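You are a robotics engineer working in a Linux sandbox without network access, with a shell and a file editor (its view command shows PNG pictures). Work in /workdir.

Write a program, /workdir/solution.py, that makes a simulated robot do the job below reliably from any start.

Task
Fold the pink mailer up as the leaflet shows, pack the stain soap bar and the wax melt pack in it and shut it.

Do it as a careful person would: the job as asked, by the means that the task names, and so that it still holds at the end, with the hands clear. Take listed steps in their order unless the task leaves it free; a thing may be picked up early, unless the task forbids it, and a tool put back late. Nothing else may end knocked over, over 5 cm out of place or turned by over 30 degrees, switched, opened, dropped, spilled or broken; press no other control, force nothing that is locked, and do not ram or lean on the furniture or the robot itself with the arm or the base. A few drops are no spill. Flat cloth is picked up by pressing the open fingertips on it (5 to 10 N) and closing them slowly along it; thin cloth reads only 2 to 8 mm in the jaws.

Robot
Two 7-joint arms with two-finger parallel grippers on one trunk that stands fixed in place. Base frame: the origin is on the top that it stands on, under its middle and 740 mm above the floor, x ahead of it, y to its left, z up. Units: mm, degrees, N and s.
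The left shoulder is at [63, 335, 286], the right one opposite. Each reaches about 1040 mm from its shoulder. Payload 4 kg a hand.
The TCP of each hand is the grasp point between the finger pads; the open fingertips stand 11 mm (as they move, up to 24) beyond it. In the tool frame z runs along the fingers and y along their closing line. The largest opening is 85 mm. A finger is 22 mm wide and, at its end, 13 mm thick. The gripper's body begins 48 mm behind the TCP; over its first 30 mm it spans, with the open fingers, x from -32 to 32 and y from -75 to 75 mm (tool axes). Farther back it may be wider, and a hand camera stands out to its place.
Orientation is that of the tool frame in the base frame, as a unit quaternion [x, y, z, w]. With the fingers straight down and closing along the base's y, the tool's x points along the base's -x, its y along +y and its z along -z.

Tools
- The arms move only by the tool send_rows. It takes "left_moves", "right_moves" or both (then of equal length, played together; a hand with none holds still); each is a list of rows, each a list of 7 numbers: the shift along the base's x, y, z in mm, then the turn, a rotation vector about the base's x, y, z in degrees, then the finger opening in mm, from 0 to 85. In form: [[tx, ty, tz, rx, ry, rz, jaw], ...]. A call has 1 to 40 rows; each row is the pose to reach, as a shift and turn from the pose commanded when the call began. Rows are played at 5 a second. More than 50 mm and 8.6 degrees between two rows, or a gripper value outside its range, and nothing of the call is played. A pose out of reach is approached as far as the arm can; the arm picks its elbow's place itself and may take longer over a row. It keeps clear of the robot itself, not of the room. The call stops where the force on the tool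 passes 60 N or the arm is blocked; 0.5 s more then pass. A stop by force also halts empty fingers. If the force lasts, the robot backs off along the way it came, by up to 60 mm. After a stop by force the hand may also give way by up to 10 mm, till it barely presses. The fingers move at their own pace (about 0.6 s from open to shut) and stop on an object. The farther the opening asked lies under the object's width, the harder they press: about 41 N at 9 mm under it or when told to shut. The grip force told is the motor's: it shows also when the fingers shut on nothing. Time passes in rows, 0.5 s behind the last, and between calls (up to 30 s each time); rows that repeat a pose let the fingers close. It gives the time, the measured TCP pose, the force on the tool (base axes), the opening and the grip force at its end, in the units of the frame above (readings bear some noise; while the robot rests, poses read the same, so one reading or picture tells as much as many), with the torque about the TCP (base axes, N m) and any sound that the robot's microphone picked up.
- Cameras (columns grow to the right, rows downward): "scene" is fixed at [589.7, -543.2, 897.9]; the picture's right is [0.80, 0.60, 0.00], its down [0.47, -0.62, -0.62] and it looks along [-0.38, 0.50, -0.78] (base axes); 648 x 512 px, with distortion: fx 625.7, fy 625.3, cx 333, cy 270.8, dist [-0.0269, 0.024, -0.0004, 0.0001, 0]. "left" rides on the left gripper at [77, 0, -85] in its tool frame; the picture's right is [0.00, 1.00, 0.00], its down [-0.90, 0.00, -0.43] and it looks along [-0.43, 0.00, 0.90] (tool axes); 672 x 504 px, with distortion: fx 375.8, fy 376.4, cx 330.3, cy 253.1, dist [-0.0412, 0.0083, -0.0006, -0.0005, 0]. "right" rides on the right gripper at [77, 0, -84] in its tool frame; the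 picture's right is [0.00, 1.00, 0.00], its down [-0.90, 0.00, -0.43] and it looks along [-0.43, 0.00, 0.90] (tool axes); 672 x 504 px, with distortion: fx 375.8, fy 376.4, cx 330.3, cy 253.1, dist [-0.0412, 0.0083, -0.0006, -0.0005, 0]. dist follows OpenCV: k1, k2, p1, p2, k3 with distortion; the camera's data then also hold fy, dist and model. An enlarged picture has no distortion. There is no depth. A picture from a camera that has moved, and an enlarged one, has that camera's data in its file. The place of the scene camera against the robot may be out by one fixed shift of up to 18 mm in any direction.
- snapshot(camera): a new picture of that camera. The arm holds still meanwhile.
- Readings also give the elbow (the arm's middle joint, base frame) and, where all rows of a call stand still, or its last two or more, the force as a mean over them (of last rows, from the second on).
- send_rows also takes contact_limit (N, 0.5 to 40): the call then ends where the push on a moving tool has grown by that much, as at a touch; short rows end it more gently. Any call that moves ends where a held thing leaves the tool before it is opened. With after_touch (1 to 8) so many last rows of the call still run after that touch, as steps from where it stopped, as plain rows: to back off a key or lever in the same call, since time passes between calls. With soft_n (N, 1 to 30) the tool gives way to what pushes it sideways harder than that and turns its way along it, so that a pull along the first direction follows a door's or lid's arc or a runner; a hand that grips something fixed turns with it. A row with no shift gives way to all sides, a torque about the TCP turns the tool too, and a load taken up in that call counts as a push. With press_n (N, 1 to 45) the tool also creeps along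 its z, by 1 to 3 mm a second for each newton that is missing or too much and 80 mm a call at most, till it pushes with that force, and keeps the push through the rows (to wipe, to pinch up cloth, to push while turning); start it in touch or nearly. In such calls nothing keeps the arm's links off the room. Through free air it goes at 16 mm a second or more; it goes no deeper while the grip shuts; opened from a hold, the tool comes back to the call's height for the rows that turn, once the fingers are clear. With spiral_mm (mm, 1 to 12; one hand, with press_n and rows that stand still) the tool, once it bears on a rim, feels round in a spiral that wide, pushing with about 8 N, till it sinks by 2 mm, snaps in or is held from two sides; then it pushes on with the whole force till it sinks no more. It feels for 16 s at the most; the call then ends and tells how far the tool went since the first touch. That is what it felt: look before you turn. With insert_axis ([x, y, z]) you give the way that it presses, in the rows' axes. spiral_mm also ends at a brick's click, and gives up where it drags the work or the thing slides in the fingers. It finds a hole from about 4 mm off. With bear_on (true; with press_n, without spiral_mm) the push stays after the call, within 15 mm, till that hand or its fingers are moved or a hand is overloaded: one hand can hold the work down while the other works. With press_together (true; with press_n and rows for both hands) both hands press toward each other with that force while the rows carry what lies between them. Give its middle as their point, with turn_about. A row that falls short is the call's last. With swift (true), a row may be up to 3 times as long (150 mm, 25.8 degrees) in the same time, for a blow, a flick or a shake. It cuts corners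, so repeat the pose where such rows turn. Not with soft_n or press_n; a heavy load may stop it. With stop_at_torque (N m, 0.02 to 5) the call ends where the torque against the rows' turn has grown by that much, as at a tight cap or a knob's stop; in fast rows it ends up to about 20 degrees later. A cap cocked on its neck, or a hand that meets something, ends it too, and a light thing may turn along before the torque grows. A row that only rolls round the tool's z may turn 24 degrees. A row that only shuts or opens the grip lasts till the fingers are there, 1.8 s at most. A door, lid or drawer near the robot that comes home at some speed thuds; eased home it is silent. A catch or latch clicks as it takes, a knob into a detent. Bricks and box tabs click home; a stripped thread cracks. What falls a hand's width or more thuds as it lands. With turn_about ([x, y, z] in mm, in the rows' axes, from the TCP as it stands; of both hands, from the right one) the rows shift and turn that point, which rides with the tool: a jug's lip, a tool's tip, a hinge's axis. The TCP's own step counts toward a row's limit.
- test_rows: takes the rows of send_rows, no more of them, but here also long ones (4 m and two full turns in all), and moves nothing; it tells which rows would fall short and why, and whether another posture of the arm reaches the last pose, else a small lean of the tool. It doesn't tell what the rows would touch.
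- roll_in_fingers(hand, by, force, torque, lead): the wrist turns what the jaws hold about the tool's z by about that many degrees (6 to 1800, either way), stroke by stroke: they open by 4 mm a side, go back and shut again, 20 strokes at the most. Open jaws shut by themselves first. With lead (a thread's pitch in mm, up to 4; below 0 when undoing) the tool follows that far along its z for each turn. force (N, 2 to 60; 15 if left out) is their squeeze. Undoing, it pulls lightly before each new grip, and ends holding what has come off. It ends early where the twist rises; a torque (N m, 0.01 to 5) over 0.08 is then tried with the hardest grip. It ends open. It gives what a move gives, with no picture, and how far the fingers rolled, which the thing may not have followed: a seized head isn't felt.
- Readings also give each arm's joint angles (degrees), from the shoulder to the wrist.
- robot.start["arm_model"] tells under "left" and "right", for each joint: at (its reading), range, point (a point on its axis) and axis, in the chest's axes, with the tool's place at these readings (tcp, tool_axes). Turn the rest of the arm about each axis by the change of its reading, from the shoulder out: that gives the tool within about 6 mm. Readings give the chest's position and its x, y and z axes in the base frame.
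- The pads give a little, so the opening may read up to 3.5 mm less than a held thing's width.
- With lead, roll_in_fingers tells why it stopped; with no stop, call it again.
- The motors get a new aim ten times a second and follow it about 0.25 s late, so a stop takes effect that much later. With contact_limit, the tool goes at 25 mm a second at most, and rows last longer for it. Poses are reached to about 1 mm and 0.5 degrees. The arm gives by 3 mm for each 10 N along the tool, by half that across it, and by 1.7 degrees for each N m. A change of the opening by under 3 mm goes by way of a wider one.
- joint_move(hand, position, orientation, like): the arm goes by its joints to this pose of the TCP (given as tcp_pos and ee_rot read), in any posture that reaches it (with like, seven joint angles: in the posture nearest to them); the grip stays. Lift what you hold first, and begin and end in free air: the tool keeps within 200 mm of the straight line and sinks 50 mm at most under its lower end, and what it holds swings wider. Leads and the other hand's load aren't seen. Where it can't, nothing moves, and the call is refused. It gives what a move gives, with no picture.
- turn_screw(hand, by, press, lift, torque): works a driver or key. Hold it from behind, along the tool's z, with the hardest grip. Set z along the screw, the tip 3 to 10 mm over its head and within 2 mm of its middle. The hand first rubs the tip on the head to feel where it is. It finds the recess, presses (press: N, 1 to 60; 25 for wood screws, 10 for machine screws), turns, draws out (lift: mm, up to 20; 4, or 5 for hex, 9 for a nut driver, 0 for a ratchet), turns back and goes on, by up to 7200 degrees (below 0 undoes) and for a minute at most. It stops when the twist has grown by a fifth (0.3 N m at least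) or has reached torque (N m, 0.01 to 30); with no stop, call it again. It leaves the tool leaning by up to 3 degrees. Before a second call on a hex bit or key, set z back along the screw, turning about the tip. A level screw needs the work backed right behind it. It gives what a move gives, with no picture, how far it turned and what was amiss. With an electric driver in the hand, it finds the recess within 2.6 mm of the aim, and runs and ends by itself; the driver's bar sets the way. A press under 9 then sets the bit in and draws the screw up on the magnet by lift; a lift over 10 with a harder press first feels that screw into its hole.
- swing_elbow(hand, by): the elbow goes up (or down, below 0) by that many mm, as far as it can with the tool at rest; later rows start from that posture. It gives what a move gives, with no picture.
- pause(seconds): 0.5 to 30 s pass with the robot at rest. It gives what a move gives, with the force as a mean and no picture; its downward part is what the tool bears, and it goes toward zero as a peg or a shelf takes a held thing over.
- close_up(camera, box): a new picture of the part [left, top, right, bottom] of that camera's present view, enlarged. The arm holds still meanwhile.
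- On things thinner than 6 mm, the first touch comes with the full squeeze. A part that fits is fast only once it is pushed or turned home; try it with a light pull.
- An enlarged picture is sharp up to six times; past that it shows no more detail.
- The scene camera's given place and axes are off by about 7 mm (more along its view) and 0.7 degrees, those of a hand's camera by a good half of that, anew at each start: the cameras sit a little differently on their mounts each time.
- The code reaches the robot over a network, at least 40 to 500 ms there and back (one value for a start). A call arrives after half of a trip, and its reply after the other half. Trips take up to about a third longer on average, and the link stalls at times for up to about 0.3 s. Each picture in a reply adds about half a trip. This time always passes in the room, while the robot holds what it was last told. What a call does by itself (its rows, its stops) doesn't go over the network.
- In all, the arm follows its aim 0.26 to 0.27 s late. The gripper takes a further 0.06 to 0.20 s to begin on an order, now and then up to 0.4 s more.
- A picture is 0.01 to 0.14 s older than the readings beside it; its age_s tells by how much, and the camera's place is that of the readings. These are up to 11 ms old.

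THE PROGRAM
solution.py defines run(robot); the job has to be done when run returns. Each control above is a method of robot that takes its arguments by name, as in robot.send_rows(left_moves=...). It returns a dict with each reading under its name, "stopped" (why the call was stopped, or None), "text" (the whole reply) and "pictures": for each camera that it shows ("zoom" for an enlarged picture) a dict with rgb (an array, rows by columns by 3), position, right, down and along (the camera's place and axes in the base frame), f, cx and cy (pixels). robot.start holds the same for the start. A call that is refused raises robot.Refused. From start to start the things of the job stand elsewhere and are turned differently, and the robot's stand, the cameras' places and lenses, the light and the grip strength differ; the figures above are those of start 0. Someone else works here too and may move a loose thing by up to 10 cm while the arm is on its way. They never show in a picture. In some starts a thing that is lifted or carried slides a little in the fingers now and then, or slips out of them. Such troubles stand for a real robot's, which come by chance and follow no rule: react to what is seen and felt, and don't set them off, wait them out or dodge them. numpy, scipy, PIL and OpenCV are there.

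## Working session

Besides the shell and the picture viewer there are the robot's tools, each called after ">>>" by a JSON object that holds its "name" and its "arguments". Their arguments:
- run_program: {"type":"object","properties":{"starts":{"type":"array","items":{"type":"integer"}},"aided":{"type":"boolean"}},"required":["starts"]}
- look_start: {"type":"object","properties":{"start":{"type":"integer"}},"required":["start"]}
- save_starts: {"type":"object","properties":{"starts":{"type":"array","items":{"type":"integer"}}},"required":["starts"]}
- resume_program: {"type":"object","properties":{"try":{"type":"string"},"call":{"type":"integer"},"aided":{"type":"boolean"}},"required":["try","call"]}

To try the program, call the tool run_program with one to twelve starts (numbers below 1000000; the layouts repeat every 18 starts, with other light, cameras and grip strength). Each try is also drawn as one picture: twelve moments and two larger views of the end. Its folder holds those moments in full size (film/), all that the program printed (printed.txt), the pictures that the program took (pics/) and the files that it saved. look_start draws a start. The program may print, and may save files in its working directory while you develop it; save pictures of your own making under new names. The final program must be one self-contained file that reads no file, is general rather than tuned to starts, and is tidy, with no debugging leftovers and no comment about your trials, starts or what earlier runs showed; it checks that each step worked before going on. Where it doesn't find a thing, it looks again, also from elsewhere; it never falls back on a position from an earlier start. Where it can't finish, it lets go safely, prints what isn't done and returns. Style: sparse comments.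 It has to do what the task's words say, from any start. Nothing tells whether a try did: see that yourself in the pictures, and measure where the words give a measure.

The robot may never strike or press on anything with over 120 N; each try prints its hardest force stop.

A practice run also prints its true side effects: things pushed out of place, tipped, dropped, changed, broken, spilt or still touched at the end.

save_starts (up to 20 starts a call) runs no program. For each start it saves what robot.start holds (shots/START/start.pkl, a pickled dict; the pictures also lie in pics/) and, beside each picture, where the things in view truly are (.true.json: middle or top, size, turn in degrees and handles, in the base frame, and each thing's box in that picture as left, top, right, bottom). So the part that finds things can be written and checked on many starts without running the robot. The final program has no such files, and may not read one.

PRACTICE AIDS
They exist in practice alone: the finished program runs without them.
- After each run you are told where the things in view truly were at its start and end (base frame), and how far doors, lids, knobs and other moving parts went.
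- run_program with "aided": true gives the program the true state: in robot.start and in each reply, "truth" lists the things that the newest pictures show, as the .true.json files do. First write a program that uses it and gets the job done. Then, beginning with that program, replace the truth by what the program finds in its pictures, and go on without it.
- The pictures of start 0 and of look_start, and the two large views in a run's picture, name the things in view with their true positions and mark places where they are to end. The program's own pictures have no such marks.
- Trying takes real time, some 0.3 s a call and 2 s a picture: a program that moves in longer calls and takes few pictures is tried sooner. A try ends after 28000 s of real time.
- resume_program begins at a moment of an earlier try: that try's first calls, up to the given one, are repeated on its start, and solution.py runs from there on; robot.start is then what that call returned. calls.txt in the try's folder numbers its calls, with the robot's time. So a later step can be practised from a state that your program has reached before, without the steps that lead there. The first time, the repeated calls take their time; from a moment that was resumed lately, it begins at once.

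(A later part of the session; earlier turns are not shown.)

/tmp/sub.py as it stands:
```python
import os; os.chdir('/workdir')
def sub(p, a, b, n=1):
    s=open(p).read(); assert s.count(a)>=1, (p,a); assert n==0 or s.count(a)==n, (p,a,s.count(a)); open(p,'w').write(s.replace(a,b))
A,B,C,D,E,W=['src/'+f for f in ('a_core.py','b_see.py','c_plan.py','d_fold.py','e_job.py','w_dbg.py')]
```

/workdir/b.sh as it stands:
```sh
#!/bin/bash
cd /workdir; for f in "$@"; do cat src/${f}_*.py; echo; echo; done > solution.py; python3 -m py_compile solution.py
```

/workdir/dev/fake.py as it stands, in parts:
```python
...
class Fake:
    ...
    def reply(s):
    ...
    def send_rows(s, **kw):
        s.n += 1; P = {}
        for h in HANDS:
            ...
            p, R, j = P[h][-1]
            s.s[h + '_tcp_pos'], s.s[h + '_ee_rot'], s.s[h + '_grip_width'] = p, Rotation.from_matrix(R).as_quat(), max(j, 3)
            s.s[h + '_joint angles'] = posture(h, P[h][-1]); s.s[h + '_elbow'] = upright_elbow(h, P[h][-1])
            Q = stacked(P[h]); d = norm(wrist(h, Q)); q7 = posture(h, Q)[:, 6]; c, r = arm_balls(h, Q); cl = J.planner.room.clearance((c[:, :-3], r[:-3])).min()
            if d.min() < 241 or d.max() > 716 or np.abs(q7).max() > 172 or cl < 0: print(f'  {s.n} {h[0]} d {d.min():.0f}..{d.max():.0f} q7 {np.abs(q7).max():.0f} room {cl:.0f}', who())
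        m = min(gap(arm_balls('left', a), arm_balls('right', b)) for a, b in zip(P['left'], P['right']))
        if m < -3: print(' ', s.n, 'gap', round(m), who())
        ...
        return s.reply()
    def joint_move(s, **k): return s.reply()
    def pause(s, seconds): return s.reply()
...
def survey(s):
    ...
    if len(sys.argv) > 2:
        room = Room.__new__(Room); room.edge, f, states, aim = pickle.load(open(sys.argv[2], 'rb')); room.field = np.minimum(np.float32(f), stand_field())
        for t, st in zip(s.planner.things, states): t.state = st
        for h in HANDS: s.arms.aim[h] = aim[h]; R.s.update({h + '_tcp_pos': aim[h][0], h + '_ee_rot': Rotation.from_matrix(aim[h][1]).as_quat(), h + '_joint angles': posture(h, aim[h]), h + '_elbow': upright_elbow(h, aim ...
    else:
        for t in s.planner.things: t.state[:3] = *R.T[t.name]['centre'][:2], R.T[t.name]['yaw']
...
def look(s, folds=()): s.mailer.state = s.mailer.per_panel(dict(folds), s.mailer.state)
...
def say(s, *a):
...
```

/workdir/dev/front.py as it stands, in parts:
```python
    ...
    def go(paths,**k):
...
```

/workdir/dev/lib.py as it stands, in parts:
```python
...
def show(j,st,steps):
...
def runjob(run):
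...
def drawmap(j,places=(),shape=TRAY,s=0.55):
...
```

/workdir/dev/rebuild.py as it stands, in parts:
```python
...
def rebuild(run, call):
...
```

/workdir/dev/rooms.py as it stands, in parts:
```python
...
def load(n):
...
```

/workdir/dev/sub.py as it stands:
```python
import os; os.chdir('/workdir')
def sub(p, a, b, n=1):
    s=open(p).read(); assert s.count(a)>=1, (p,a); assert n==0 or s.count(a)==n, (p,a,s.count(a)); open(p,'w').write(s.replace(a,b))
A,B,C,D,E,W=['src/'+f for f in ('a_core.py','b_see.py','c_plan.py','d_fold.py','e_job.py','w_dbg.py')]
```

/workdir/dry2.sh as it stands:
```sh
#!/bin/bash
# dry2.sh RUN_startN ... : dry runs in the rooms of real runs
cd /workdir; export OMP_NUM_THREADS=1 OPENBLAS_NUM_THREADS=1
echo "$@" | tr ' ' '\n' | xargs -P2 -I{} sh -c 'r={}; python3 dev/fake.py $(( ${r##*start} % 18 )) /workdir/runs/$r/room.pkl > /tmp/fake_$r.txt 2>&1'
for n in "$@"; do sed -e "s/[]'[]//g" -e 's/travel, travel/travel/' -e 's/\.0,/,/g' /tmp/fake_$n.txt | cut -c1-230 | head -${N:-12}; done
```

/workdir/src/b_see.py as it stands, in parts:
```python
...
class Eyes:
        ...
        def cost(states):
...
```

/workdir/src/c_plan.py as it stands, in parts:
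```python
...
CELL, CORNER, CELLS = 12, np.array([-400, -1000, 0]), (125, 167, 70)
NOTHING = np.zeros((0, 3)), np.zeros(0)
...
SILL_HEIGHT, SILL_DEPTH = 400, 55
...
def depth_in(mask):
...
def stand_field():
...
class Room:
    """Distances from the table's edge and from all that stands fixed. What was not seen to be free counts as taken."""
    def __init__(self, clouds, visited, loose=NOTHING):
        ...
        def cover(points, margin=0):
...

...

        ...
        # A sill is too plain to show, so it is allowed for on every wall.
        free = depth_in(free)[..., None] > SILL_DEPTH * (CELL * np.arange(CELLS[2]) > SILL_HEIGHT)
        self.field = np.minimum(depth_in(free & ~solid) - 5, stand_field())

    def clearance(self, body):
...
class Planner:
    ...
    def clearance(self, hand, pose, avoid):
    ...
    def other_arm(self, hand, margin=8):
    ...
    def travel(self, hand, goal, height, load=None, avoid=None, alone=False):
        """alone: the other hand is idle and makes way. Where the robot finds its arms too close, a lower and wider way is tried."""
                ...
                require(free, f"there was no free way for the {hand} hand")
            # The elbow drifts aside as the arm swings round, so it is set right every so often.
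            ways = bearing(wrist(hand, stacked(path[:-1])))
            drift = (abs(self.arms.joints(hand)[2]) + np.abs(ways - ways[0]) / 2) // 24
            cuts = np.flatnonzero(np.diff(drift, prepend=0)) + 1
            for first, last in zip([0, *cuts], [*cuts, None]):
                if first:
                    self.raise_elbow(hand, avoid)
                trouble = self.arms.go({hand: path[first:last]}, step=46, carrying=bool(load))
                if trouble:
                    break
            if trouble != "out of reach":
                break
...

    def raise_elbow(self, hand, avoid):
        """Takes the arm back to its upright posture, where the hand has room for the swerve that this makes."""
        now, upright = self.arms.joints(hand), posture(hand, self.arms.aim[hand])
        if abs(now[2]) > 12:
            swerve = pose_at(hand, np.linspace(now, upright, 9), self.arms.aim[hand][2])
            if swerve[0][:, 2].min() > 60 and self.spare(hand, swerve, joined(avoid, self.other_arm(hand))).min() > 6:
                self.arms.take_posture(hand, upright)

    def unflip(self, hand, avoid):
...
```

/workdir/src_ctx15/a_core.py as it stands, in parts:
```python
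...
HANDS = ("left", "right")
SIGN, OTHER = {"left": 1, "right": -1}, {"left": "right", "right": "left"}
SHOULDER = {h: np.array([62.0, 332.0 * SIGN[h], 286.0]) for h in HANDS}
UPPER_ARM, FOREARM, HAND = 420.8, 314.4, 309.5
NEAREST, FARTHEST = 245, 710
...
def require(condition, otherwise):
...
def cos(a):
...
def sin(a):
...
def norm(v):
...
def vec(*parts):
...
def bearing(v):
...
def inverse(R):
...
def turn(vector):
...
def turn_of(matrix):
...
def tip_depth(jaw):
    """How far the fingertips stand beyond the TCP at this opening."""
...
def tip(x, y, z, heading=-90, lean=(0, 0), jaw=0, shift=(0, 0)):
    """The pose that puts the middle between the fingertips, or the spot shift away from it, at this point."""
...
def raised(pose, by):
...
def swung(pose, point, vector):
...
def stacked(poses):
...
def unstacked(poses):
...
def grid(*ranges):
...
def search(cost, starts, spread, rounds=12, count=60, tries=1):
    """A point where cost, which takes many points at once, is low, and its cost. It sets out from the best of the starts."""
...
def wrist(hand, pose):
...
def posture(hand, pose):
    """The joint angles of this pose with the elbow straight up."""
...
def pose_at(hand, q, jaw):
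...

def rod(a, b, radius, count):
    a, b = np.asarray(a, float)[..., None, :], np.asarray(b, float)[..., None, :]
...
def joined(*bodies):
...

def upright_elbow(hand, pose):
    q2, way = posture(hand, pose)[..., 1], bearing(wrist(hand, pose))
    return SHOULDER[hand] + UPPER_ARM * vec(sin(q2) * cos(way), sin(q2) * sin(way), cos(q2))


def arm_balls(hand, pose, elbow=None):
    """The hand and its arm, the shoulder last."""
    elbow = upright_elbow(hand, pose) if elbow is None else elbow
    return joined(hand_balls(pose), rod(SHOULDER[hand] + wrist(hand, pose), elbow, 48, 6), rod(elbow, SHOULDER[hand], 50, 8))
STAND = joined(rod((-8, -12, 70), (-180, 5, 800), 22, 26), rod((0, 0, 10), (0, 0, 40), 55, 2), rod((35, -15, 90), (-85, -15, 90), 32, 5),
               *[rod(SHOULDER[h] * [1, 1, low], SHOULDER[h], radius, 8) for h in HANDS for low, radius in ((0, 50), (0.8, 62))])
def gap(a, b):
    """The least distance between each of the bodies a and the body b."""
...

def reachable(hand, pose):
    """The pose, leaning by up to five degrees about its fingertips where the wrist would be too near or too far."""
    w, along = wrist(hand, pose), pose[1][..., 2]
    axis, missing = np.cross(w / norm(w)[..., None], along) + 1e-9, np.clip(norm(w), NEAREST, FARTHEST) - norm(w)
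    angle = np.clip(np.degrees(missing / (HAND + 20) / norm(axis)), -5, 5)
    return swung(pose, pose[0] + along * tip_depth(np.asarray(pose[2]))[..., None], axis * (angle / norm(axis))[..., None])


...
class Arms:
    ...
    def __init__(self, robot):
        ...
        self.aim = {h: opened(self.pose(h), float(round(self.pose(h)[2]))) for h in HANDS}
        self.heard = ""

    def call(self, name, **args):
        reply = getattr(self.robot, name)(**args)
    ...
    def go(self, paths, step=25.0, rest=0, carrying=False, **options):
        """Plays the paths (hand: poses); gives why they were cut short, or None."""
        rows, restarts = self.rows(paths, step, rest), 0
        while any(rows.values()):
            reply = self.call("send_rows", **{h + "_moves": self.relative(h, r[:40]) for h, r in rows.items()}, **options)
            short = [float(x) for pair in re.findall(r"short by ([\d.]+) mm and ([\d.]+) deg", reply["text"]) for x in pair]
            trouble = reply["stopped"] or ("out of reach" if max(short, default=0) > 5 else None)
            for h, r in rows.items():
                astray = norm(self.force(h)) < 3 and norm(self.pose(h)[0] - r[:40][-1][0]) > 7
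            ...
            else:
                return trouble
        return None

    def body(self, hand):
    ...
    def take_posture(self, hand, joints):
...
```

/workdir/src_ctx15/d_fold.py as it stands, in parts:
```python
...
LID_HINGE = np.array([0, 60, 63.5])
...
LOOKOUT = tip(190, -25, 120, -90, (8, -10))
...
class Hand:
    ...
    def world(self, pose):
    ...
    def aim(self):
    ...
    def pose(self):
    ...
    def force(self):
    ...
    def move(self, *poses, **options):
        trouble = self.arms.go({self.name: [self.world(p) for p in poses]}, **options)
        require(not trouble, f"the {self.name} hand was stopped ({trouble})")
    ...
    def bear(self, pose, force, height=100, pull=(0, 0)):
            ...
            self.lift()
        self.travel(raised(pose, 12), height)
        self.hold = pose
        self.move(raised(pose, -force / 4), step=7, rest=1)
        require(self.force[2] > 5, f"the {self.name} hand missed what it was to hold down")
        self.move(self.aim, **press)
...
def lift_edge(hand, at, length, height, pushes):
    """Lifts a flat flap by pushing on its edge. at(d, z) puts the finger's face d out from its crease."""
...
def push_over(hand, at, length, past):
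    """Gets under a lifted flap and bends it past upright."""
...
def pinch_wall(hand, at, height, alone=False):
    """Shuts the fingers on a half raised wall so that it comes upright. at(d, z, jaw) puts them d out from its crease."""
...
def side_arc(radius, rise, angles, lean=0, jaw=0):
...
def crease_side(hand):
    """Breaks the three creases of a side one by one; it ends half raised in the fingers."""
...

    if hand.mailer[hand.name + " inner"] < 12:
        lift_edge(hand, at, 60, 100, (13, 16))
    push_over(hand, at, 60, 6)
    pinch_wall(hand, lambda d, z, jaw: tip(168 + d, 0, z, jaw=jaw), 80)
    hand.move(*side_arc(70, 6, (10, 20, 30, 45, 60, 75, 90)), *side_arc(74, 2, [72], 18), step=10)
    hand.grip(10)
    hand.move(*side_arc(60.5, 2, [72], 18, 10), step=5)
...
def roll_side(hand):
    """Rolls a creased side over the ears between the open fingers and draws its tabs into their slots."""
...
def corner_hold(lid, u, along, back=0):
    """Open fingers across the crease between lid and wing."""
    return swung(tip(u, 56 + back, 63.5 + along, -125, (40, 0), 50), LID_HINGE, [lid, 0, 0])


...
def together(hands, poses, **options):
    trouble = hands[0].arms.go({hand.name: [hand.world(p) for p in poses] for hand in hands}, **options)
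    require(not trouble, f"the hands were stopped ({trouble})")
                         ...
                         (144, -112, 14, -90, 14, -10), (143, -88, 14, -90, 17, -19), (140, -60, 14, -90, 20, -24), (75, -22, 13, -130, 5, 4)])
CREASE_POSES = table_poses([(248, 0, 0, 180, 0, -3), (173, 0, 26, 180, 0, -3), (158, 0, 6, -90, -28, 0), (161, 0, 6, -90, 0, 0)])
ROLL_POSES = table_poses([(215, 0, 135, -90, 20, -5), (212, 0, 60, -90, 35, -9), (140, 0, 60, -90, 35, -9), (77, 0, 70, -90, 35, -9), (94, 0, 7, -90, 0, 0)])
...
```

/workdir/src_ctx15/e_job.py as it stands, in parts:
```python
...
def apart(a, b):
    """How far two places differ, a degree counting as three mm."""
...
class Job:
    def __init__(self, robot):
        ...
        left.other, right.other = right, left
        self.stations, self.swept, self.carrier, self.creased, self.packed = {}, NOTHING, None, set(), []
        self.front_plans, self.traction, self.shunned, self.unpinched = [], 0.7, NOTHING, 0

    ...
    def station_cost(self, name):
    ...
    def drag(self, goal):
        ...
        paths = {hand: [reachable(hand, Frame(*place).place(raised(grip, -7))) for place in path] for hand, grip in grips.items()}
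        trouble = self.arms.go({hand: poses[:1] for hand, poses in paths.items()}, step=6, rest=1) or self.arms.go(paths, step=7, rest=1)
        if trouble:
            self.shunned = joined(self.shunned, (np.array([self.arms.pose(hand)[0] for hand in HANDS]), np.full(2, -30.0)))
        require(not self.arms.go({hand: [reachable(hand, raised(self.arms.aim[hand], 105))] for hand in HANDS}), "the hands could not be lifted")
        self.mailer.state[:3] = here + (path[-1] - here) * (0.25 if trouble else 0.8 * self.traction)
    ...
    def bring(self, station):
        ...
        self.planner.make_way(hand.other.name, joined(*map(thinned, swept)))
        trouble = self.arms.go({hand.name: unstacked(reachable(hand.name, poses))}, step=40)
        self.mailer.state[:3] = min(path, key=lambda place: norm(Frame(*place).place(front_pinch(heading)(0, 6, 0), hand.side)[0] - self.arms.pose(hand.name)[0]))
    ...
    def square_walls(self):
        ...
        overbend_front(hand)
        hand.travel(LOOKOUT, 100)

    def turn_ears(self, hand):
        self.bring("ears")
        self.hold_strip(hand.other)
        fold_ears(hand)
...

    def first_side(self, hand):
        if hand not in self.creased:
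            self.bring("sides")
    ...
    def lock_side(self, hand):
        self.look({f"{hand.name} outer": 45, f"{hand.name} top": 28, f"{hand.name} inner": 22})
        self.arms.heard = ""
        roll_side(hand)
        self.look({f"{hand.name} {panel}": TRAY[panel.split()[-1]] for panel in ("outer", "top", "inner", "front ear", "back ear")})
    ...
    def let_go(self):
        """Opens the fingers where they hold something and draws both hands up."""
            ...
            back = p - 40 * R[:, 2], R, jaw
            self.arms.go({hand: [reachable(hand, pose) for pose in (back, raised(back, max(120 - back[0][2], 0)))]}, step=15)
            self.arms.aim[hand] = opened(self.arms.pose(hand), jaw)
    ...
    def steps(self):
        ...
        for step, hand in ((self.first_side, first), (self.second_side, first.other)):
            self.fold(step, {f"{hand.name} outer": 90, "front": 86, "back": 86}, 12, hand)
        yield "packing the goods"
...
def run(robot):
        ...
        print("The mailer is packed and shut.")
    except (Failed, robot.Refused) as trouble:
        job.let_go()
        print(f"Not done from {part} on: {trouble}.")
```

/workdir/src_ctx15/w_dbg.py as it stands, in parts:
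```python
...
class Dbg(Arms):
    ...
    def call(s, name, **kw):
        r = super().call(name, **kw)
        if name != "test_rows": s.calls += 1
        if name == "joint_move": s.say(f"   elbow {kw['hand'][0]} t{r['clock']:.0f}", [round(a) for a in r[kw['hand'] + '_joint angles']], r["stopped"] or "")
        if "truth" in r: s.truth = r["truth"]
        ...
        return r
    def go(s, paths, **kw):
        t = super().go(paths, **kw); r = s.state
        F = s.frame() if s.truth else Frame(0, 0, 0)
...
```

```bash
cd /workdir; cat > /tmp/ed.py <<'E'
exec(open('/workdir/dev/sub.py').read())
sub(C,'''        free = depth_in(free)[..., None] > SILL_DEPTH * (CELL * np.arange(CELLS[2]) > SILL_HEIGHT)
''','''        free = depth_in(free)[..., None] > SILL_DEPTH * (CELL * np.arange(CELLS[2]) > SILL_HEIGHT)
        free |= cover(np.array(list(SHOULDER.values())), 110)[..., None]
''')
sub(A,'''def upright_elbow(hand, pose):
    q2, way = posture(hand, pose)[..., 1], bearing(wrist(hand, pose))
    return SHOULDER[hand] + UPPER_ARM * vec(sin(q2) * cos(way), sin(q2) * sin(way), cos(q2))
''','''def elbow_at(hand, q):
    way, bend = -SIGN[hand] * q[..., 0], q[..., 1]
    return SHOULDER[hand] + UPPER_ARM * vec(sin(bend) * cos(way), sin(bend) * sin(way), cos(bend))
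''')
sub(A,'''    elbow = upright_elbow(hand, pose) if elbow is None else elbow''','''    elbow = elbow_at(hand, posture(hand, pose)) if elbow is None else elbow''')
sub(A,'''def rod(a, b, radius, count):''','''def drifted(hand, q, poses):
    """The joint angles along these poses. The robot turns its joints as little as it can, which lets the elbow drift aside."""
    joints = []
    for p, R, _ in poses:
        for _ in range(2):
            places, axes, _ = pose_at(hand, q + np.eye(8, 7, -1) / 10, 0)
            errors = np.c_[p - places, turn_of(R @ inverse(axes))]
            q = q + np.clip(np.linalg.lstsq(10 * (errors[0] - errors[1:]).T, errors[0], 1e-4)[0], -20, 20)
        joints.append(q)
    return np.array(joints)


def rod(a, b, radius, count):''')
sub(A,'''def reachable(hand, pose):
    """The pose, leaning by up to five degrees about its fingertips where the wrist would be too near or too far."""
    w, along = wrist(hand, pose), pose[1][..., 2]
    axis, missing = np.cross(w / norm(w)[..., None], along) + 1e-9, np.clip(norm(w), NEAREST, FARTHEST) - norm(w)
    angle = np.clip(np.degrees(missing / (HAND + 20) / norm(axis)), -5, 5)
    return swung(pose, pose[0] + along * tip_depth(np.asarray(pose[2]))[..., None], axis * (angle / norm(axis))[..., None])
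''','''def leaning(pose, way, distance):
    """The pose, leaning by up to five degrees about its fingertips so that the wrist goes this far this way."""
    along = pose[1][..., 2]
    axis = np.cross(way / norm(way)[..., None], along) + 1e-9
    angle = np.clip(np.degrees(distance / (HAND + 20) / norm(axis)), -5, 5)
    return swung(pose, pose[0] + along * tip_depth(np.asarray(pose[2]))[..., None], axis * (angle / norm(axis))[..., None])


def reachable(hand, pose):
    w = wrist(hand, pose)
    return leaning(pose, w, np.clip(norm(w), NEAREST, FARTHEST) - norm(w))
''')
sub(A,'''        self.heard = ""

''','''        self.heard, self.barred = "", {}

''')
sub(A,'''        """Plays the paths (hand: poses); gives why they were cut short, or None."""
        rows, restarts = self.rows(paths, step, rest), 0
''','''        """Plays the paths (hand: poses); gives why they were cut short, or None. Rows left where an arm met the robot are kept as barred."""
        rows, restarts, self.barred = self.rows(paths, step, rest), 0, {}
''')
sub(A,'''            trouble = reply["stopped"] or ("out of reach" if max(short, default=0) > 5 else None)
''','''            met = re.search(r"row (\\d+): the arm would meet", reply["text"])
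            trouble = reply["stopped"] or ("out of reach" if met or max(short, default=0) > 5 else None)
''')
sub(A,'''            else:
                return trouble
        return None''','''            else:
                if met and not reply["stopped"]:
                    self.barred = {h: r[int(met[1]) - 1:] for h, r in rows.items()}
                return trouble
        return None''')
sub(C,'''            # The elbow drifts aside as the arm swings round, so it is set right every so often.
            ways = bearing(wrist(hand, stacked(path[:-1])))
            drift = (abs(self.arms.joints(hand)[2]) + np.abs(ways - ways[0]) / 2) // 24
            cuts = np.flatnonzero(np.diff(drift, prepend=0)) + 1
            for first, last in zip([0, *cuts], [*cuts, None]):
                if first:
                    self.raise_elbow(hand, avoid)
                trouble = self.arms.go({hand: path[first:last]}, step=46, carrying=bool(load))
                if trouble:
                    break
''','''            trouble = self.go({hand: path}, 46, avoid, carrying=bool(load))
''')
sub(C,'''    def raise_elbow(self, hand, avoid):
        """Takes the arm back to its upright posture, where the hand has room for the swerve that this makes."""
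        now, upright = self.arms.joints(hand), posture(hand, self.arms.aim[hand])
        if abs(now[2]) > 12:
            swerve = pose_at(hand, np.linspace(now, upright, 9), self.arms.aim[hand][2])
            if swerve[0][:, 2].min() > 60 and self.spare(hand, swerve, joined(avoid, self.other_arm(hand))).min() > 6:
                self.arms.take_posture(hand, upright)
''','''    def go(self, paths, step=25.0, avoid=None, **options):
        """Plays the paths, tending the elbows, and dodges where the robot is in its own way. avoid is given in free air only."""
        rows, dodges = self.arms.rows(paths, step), 0
        while any(rows.values()):
            count = min(self.safe_rows(hand, r, avoid) for hand, r in rows.items())
            trouble = self.arms.go({hand: r[:count] for hand, r in rows.items()}, step + 1, **options)
            rest = {hand: r[count:] for hand, r in rows.items()}
            if trouble:
                if not self.arms.barred or dodges == 2:
                    return trouble
                dodges += 1
                rest = {hand: self.dodged(hand, r + rest[hand]) for hand, r in self.arms.barred.items()}
                for hand in HANDS:
                    if norm(self.arms.force(hand)) < 12:
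                        self.raise_elbow(hand)
            rows = self.arms.rows(rest, step + 1)
        return None

    def safe_rows(self, hand, rows, avoid):
        """How many of these rows can be played before the elbow has to be raised; if that is at once, it is done first."""
        def spare(q):
            centres, radii = arm_balls(hand, poses, elbow_at(hand, q))
            arm = centres[:, -13:-3], radii[-13:-3]
            return np.minimum(self.room.clearance(arm), gap(arm, self.arms.body(OTHER[hand])))

        def count():
            q = drifted(hand, self.arms.joints(hand), rows)
            astray = (np.abs(q[:, 2]) > 24) & (avoid is not None)
            return np.argmax([*(astray | (spare(q) < wanted)), True])

        poses = stacked(rows)
        wanted = np.minimum(spare(posture(hand, poses)) - 6, 14)
        return count() or self.raise_elbow(hand, avoid) or max(count(), 3)

    def dodged(self, hand, rows):
        """These rows, leaning away from the part of the robot that this arm is nearest to."""
        (own, sizes), (centres, radii) = self.arms.body(hand), joined(STAND, self.arms.body(OTHER[hand]))
        offsets = own[6:-8, None] - centres
        away = offsets.reshape(-1, 3)[(norm(offsets) - sizes[6:-8, None] - radii).argmin()]
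        return [reachable(hand, leaning(pose, away, 20)) for pose in rows]

    def raise_elbow(self, hand, avoid=None):
        """Takes the arm back to its upright posture: by its joints where the hand is free to swerve, else with the hand at rest."""
        now, upright = self.arms.joints(hand), posture(hand, self.arms.aim[hand])
        if avoid is not None and abs(now[2]) > 6:
            swerve = pose_at(hand, np.linspace(now, upright, 9), self.arms.aim[hand][2])
            if swerve[0][:, 2].min() > 60 and self.spare(hand, swerve, joined(avoid, self.other_arm(hand))).min() > 6:
                self.arms.take_posture(hand, upright)
        if norm(elbow_at(hand, self.arms.joints(hand)) - elbow_at(hand, upright)) > 40:
            with suppress(self.arms.robot.Refused):
                self.arms.call("swing_elbow", hand=hand, by=300)
''')
sub(D,'''        trouble = self.arms.go({self.name: [self.world(p) for p in poses]}, **options)''','''        trouble = self.planner.go({self.name: [self.world(p) for p in poses]}, **options)''')
sub(D,'''hands[0].arms.go(''','''hands[0].planner.go(''')
sub(D,'''        self.travel(raised(pose, 12), height)
        self.hold = pose
''','''        self.travel(raised(pose, 12), height)
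        self.planner.raise_elbow(self.name)
        self.hold = pose
''')
sub(E,'''self.arms.go(paths, step=7, rest=1)''','''self.planner.go(paths, step=7, rest=1)''')
sub(E,'''require(not self.arms.go({hand: [reachable(hand, raised(self.arms.aim[hand], 105))]''','''require(not self.planner.go({hand: [reachable(hand, raised(self.arms.aim[hand], 105))]''')
sub(E,'''trouble = self.arms.go({hand.name: unstacked(reachable(hand.name, poses))}, step=40)''','''trouble = self.planner.go({hand.name: unstacked(reachable(hand.name, poses))}, step=40)''')
sub(E,'''            self.arms.go({hand: [reachable(hand, pose) for pose in (back,''','''            self.planner.go({hand: [reachable(hand, pose) for pose in (back,''')
sub(D,'''(158, 0, 6, -90, -28, 0), (161, 0, 6, -90, 0, 0)])''','''(158, 0, 6, -90, -28, 0), (161, 0, 6, -90, 0, 0), (98, 0, 76, -90, 0, 0)])''')
sub(W,'''        if name == "joint_move": s.say(f"   elbow {kw['hand'][0]} t{r['clock']:.0f}", [round(a) for a in r[kw['hand'] + '_joint angles']], r["stopped"] or "")''',
'''        if name in ("joint_move", "swing_elbow"): s.say(f"   elbow {kw['hand'][0]} t{r['clock']:.0f}", [round(a) for a in r[kw['hand'] + '_joint angles']], r["stopped"] or "", "swing" * (name == "swing_elbow"), *re.findall(r".*leant.*", r["text"]),
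            f"moved {norm(np.array(r[kw['hand'] + '_tcp_pos']) - before[kw['hand'] + '_tcp_pos']):.1f}")''')
sub(W,'''        r = super().call(name, **kw)''','''        before = s.state; r = super().call(name, **kw)''')
E
python3 /tmp/ed.py; grep -n "upright_elbow" src/*.py dev/fake.py dev/rebuild.py dev/front.py dev/lib.py | cut -c1-80; grep -h "would meet" runs/08[4-8]*/log.txt | sed 's/[0-9.]\+/N/g' | cut -c1-200 | sort | uniq -c | sort -rn | head
```

```text
dev/fake.py:25:            s.s[h + '_joint angles'] = posture(h, P[h][-1]); s.s[
dev/fake.py:43:        for h in HANDS: s.arms.aim[h] = aim[h]; R.s.update({h + '
dev/rebuild.py:14:    j.arms.aim[h]=pose; j.arms.state.update({h+'_tcp_pos':pose
     44     ["right hand out of reach, approached as far as the arm can: row N (row N: the arm would meet the robot's body; short by N mm and N degrees)"]
      7     ['right hand out of reach, approached as far as the arm can: row N (row N: the arm would meet the other arm; short by N mm and N degrees)']
      7     ['left hand out of reach, approached as far as the arm can: row N (row N: the arm would meet the other arm; short by N mm and N degrees)']
      3     ['left hand out of reach, approached as far as the arm can: row N (row N: the arm would meet the other arm; short by N mm and N degrees)', 'hardest press of base, trunk or arm so far: N N']
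```

```bash
cd /workdir; cat > /tmp/ed.py <<'E'
exec(open('/workdir/dev/sub.py').read())
sub(C,'''            rest = {hand: r[count:] for hand, r in rows.items()}''','''            later = {hand: r[count:] for hand, r in rows.items()}''')
sub(C,'''                rest = {hand: self.dodged(hand, r + rest[hand]) for''','''                later = {hand: self.dodged(hand, r + later[hand]) for''')
sub(C,'''self.arms.rows(rest, step + 1)''','''self.arms.rows(later, step + 1)''')
sub(C,'''        return count() or self.raise_elbow(hand, avoid) or max(count(), 3)
''','''        if safe := count():
            return safe
        self.raise_elbow(hand, avoid)
        return max(count(), 3)
''')
sub(D,'''    if hand.mailer[hand.name + " inner"] < 12:
        lift_edge(hand, at, 60, 100, (13, 16))
    push_over(hand, at, 60, 6)
    pinch_wall(hand, lambda d, z, jaw: tip(168 + d, 0, z, jaw=jaw), 80)
    hand.move(*side_arc(70, 6, (10, 20, 30, 45, 60, 75, 90)), *side_arc(74, 2, [72], 18), step=10)
''','''    outer = hand.mailer[hand.name + " outer"]
    if outer < 9:
        if hand.mailer[hand.name + " inner"] < 12:
            lift_edge(hand, at, 60, 100, (13, 16))
        push_over(hand, at, 60, 6)
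    pinch_wall(hand, lambda d, z, jaw: tip(98 + 70 * cos(outer) + d, 0, 70 * sin(outer) + z, jaw=jaw), 80 + outer)
    hand.move(*side_arc(70, 6, [a for a in (10, 20, 30, 45, 60, 75, 90) if a > outer]), *side_arc(74, 2, [72], 18), step=10)
''')
sub(E,'''        self.stations, self.swept, self.carrier, self.creased, self.packed = {}, NOTHING, None, set(), []
''','''        self.stations, self.swept, self.carrier, self.packed = {}, NOTHING, None, []
        self.begun, self.creased = set(), set()
''')
sub(E,'''    def first_side(self, hand):
''','''    def crease(self, hand, folds=()):
        """Creases this hand's side, which may lie half raised if it was begun before."""
        hand.travel(LOOKOUT, 100)
        self.look({**dict(folds), **{f"{hand.name} {panel}": 15 for panel in ("outer", "top", "inner") if hand in self.begun}})
        self.begun.add(hand)
        self.arms.heard = ""
        crease_side(hand)
        self.creased.add(hand)

    def first_side(self, hand):
''')
sub(E,'''            hand.travel(LOOKOUT, 100)
            self.look()
            crease_side(hand)
            self.creased.add(hand)
''','''            self.crease(hand)
''')
sub(E,'''            hand.travel(LOOKOUT, 100)
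            self.look({f"{hand.name} {wall} ear": 90 for wall in ("front", "back")})
            crease_side(hand)
            self.creased.add(hand)
''','''            self.crease(hand, {f"{hand.name} {wall} ear": 90 for wall in ("front", "back")})
''')
sub(E,'''        self.look({f"{hand.name} outer": 45, f"{hand.name} top": 28, f"{hand.name} inner": 22})
        self.arms.heard = ""
        roll_side(hand)''','''        if self.mailer[hand.name + " outer"] < 80:
            self.look({f"{hand.name} outer": 45, f"{hand.name} top": 28, f"{hand.name} inner": 22})
            self.arms.heard = ""
        roll_side(hand)''')
sub(E,'''"front": 86, "back": 86}, 12, hand)''','''"front": 86, "back": 86}, 22, hand)''')
sub(E,'''    except (Failed, robot.Refused) as trouble:
        job.let_go()
        print(f"Not done from {part} on: {trouble}.")''','''    except Exception as trouble:
        print(f"Not done from {part} on: {trouble}.")
        with suppress(Failed, robot.Refused):
            job.let_go()''')
import re
for f in ('dev/fake.py','dev/rebuild.py'):
    s=open('/workdir/'+f).read()
    s=s.replace("s.s[h + '_joint angles'] = posture(h, P[h][-1]); s.s[h + '_elbow'] = upright_elbow(h, P[h][-1])","qs = drifted(h, np.array(s.s[h + '_joint angles'], float), P[h]); EL[h] = elbow_at(h, qs); s.s[h + '_joint angles'] = qs[-1]; s.s[h + '_elbow'] = EL[h][-1]")
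    s=re.sub(r"upright_elbow\(h, ?(aim\[h\]|pose)\)",r"elbow_at(h, posture(h, \1))",s)
    s=s.replace("s.n += 1; P = {}","s.n += 1; P = {}; EL = {h: [s.s[h + '_elbow']] * 40 for h in HANDS}")
    s=s.replace("c, r = arm_balls(h, Q);","c, r = arm_balls(h, Q, EL[h]);")
    s=s.replace("gap(arm_balls('left', a), arm_balls('right', b)) for a, b in zip(P['left'], P['right'])","gap(arm_balls('left', a, c), arm_balls('right', b, d)) for a, b, c, d in zip(P['left'], P['right'], EL['left'], EL['right'])")
    s=s.replace("    def joint_move(s, **k): return s.reply()","""    def joint_move(s, hand, **k): s.s[hand + '_joint angles'] = q = posture(hand, J.arms.aim[hand]); s.s[hand + '_elbow'] = elbow_at(hand, q); s.jm += 1; return s.reply()
    def swing_elbow(s, hand, by): s.sw += 1; s.jm -= 1; return s.joint_move(hand)
    jm = sw = 0""")
    s=s.replace("run(R)","run(R); print('  joint moves', R.jm, 'swings', R.sw)")
    s=s.replace("room.field = np.minimum(np.float32(f), stand_field())\n        for t","room.field = np.minimum(np.float32(f), stand_field())\n        new = '/tmp/rooms/' + sys.argv[2].split('/')[-2] + '.clouds'\n        if os.path.exists(new): room = Room(*pickle.load(open(new, 'rb')))\n        for t")
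    open('/workdir/'+f,'w').write(s)
E
python3 /tmp/ed.py; ./b.sh a b c d e w; python3 -V; time N=16 ./dry2.sh 088_start21 088_start6 088_start25 088_start17
```

```text
Python 3.13.15
==== layout 3
PLAN cpu 5 79 {walls: (300, 0, 90, 0), ears: (300, 0, 90, 0), sides: (300, 0, 90, 0), tilt: (389, 97, 96, 6), bend: (284, 12, 91, 13), shut: (284, 12, 91, 8)}
CRASH 745, in raise_front
  File "<string>", line 1024, in travel
  File "<string>", line 847, in travel
  File "<string>", line 857, in go
TypeError: Dbg.go() takes 2 positional arguments but 3 were given
 run, steps, fold, fold, logged, raise_front, travel, go
CRASH
  joint moves 0 swings 0
==== layout 6
PLAN cpu 5 142 {walls: (361, -342, 135, 1), ears: (300, -375, 122, 0), sides: (349, -305, 135, 1), tilt: (479, -439, 99, 176), bend: (244, -239, 96, 7), shut: (297, -204, 120, 1042)}
CRASH ", line 1694, in park
  File "<string>", line 1670, in pick
  File "<string>", line 847, in travel
  File "<string>", line 857, in go
TypeError: Dbg.go() takes 2 positional arguments but 3 were given
 run, steps, handle, handle, logged, clear, park, park, pick, travel, go
CRASH
  joint moves 0 swings 0
==== layout 7
PLAN cpu 5 142 {walls: (318, -229, 92, 0), ears: (308, -253, 92, 43), sides: (308, -253, 101, 0), tilt: (323, -222, 56, 1), bend: (244, -218, 96, 6), shut: (305, -305, 79, 44)}
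CRASH ", line 1694, in park
  File "<string>", line 1670, in pick
  File "<string>", line 847, in travel
  File "<string>", line 857, in go
TypeError: Dbg.go() takes 2 positional arguments but 3 were given
 run, steps, handle, handle, logged, clear, park, park, pick, travel, go
CRASH
  joint moves 0 swings 0
==== layout 17
PLAN cpu 3 153 {walls: (281, 181, 83, 21), ears: (277, -311, 109, 2), sides: (296, 182, 83, 0), tilt: (303, 188, 112, 155), bend: (257, 66, 55, 1), shut: (279, -74, 88, 54)}
CRASH ", line 1694, in park
  File "<string>", line 1670, in pick
  File "<string>", line 847, in travel
  File "<string>", line 857, in go
TypeError: Dbg.go() takes 2 positional arguments but 3 were given
 run, steps, handle, handle, logged, clear, park, park, pick, travel, go
CRASH
  joint moves 0 swings 0
real	5m15.126s
user	8m48.094s
sys	0m9.588s
```

```bash
cd /workdir; sed -i 's/    def go(s, paths, \*\*kw):/    def go(s, paths, *a, **kw):/; s/t = super().go(paths, \*\*kw)/t = super().go(paths, *a, **kw)/' src/w_dbg.py; ./b.sh a b c d e w; cat >> dev/lib.py <<'E'
def newjob(run):
    j=runjob(run); j.planner.room=Room(*pickle.load(open(f'/tmp/rooms/{run}.clouds','rb'))); return j
E
cat > /tmp/s.py <<'E'
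exec(open('/workdir/dev/lib.py').read())
j=newjob('088_start6'); cost=j.station_cost('shut')
places=grid(range(160,720,30),range(-760,300,30),range(-30,200,12)); c=np.concatenate([cost(places[k:k+300]) for k in range(0,len(places),300)])
seen=[]
for k in c.argsort()[:150]:
    if any(apart(places[k],s)<150 for s in seen): continue
    seen.append(places[k]); p,v=search(cost,[places[k]],(15,15,6),10,30); print(p.round(),round(v)); show(j,p,['corners','tuck'])
    if len(seen)==4: break
cv2.imwrite('/tmp/strip.png',drawmap(j,seen)[...,::-1])
E
time OMP_NUM_THREADS=1 python3 /tmp/s.py
```

```text
[ 296. -204.  120.] 1042
   corners [685. 685.]
      l [71,-7,107]h-104l[46,-44] room -5 lee 57 gap 174 d332 q7 56
   tuck [64061.   357.]
      r [12,-20,113]h4l[22,-18] room 68 lee 105 gap 4 d430 q7 -63
      l [40,85,126]h90l[0,8] room 10 lee 70 gap 28 d596 q7 66
[ 323. -384.   78.] 1443
   corners [1199. 1199.]
      l [71,-7,107]h-104l[46,-44] room -15 lee 13 gap 176 d710 q7 -6
      l [160,23,159]h-104l[46,-44] room -15 lee 43 gap 247 d651 q7 6
   tuck [185393.    243.]
      r [12,-20,113]h4l[22,-18] room 68 lee 103 gap 8 d425 q7 -64
[ 312. -376.  137.] 2826
   corners [2715. 2715.]
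      l [170,52,154]h-121l[40,-10] room -7 lee -7 gap 104 d461 q7 -176
      l [72,40,146]h-121l[40,-9] room -0 lee 37 gap 35 d520 q7 -153
      r [160,23,159]h-104l[46,-44] room 62 lee -24 gap 92 d667 q7 76
   tuck [1.11000e+02 1.59959e+05]
[ 373. -280.   90.] 5635
   corners [5635. 5635.]
      l [190,-25,120]h-90l[8,-10] room -15 lee 84 gap 256 d568 q7 -36
      l [71,-7,107]h-104l[46,-44] room -53 lee 58 gap 174 d620 q7 12
      l [160,23,159]h-104l[46,-44] room -53 lee 93 gap 247 d551 q7 19
      l [71,15,134]h-114l[42,-25] room 5 lee 97 gap 99 d541 q7 26
   tuck [14690.     0.]
real	0m34.840s
user	0m30.297s
sys	0m3.272s
```

View /tmp/strip.png

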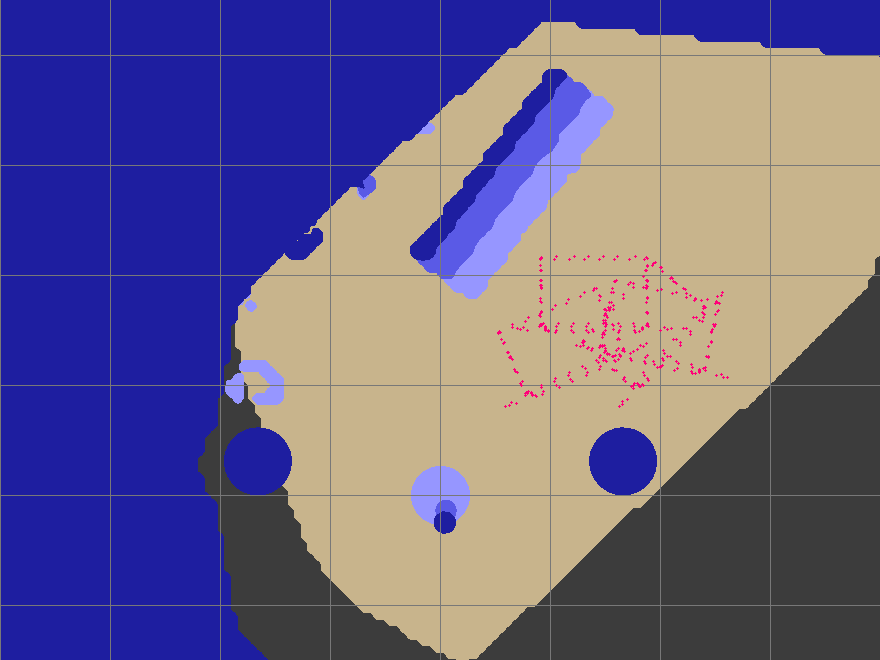

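```bash
cd /workdir; cat > /tmp/ed.py <<'E'
exec(open('/workdir/dev/sub.py').read())
sub(D,'''    return swung(tip(u, 56 + back, 63.5 + along, -125, (40, 0), 50), LID_HINGE, [lid, 0, 0])
''','''    point = LID_HINGE + turn([lid, 0, 0]) @ [u, back - 4, along]
    return swung(tip(*point, -125, (40, 0), 50), point, [6 + lid / 2, 0, 0])
''')
E
python3 /tmp/ed.py; ./b.sh a b c d e w; time N=16 ./dry2.sh 088_start6 088_start25 088_start21 088_start17
```

```text
==== layout 6
PLAN cpu 5 148 {walls: (361, -342, 135, 1), ears: (300, -375, 122, 0), sides: (349, -305, 135, 1), tilt: (479, -439, 99, 176), bend: (257, -257, 87, 3), shut: (342, -356, 83, 1)}
  park green  497. -502.  204. 193.  -1. 315.
  park purple  118. -110.  310.  88. 104. 363.
  64 r d 245..501 q7 177 room 68 raise_back, tilt_floor
  319 gap -11 shut, tuck_flap
  320 gap -28 shut, tuck_flap
DONE 351 611 cpu 230
  joint moves 17 swings 7
==== layout 7
PLAN cpu 5 144 {walls: (318, -229, 92, 0), ears: (308, -253, 92, 43), sides: (308, -253, 101, 0), tilt: (323, -222, 56, 1), bend: (243, -226, 95, 6), shut: (304, -276, 87, 15)}
  park green  144. -220.  202.  539. -321.  -10.
  84 l d 628..730 q7 76 room 50 overbend_front, travel
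DONE 358 634 cpu 244
  joint moves 24 swings 3
==== layout 3
PLAN cpu 5 70 {walls: (300, 0, 90, 0), ears: (300, 0, 90, 0), sides: (300, 0, 90, 0), tilt: (389, 97, 96, 6), bend: (284, 17, 91, 12), shut: (284, 17, 91, 7)}
  39 r d 279..317 q7 96 room -14 tilt_floor, make_way, travel
DONE 287 504 cpu 113
  joint moves 15 swings 5
==== layout 17
PLAN cpu 7 129 {walls: (281, 181, 83, 21), ears: (277, -311, 109, 2), sides: (296, 182, 83, 0), tilt: (303, 188, 112, 155), bend: (257, 66, 55, 1), shut: (286, 16, 91, 1)}
  park green  229. -371.  328.  545. -513.  152.
  park purple 190. 112. 269. 522. 255. 164.
  118 r d 339..344 q7 16 room -3 turn_ears, fold_ears
  304 r d 299..416 q7 172 room 68 bend_wing, fold_wing
LETGO 336 there was no free way for the right hand bend_flap, fold_flap, travel, require
LETGO 340 there was no free way for the right hand bend_flap, hold_corner, travel, cleared_route, require
LETGO 344 there was no free way for the right hand bend_flap, hold_corner, travel, cleared_route, require
FAILED there was no free way for the right hand
LETGO 348 there was no free way for the right hand fold, fold, fold, logged, bend_flap, hold_corner, travel, cleared_route, require
  322 l d 608..628 q7 6 room -14 let_go, let_go
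Not done from folding the wings and the tuck flap on: there was no free way for the right hand.
  joint moves 21 swings 7
real	8m14.460s
user	12m24.058s
sys	1m21.173s
```

```bash
cd /workdir; grep -n "######" /tmp/fake/17/log.txt | tail -8 | tr '\n' ' '; sed -n '/###### bend_flap/,/LETGO/p' /tmp/fake/17/log.txt | head -22 | cut -c1-150; cat > /tmp/s.py <<'E'
exec(open('/workdir/dev/lib.py').read())
j=newjob('088_start17'); st=np.array([257,66,55.]); show(j,st,['wings','flap'])
cv2.imwrite('/tmp/strip.png',drawmap(j,[st])[...,::-1])
E
OMP_NUM_THREADS=1 python3 /tmp/s.py
```

```text
306:###### pack stain soap bar 272 326:###### pack wax melt pack 289 350:###### place_tray ['bend'] 311 351:###### bend_wing ['left'] 311 364:###### bend_wing ['right'] 323 378:###### bend_flap ['right'] 336 385:###### bend_flap ['right'] 340 392:###### bend_flap ['right'] 344 ###### bend_flap ['right'] 336
   route r False spare 59 -15 19 rows 14 top 276 cpu 1.8
LETGO 336 there was no free way for the right hand ['bend_flap', 'fold_flap', 'travel', 'travel', 'require']
###### bend_flap ['right'] 340
   route r False spare 61 -15 40 rows 47 top 262 cpu 0.4
LETGO 340 there was no free way for the right hand ['bend_flap', 'hold_corner', 'travel', 'travel', 'cleared_route', 'require']
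###### bend_flap ['right'] 344
   route r False spare 68 -15 40 rows 47 top 301 cpu 0.4
LETGO 344 there was no free way for the right hand ['bend_flap', 'hold_corner', 'travel', 'travel', 'cleared_route', 'require']
   wings [1. 1.]
   flap [5209.    0.]
```

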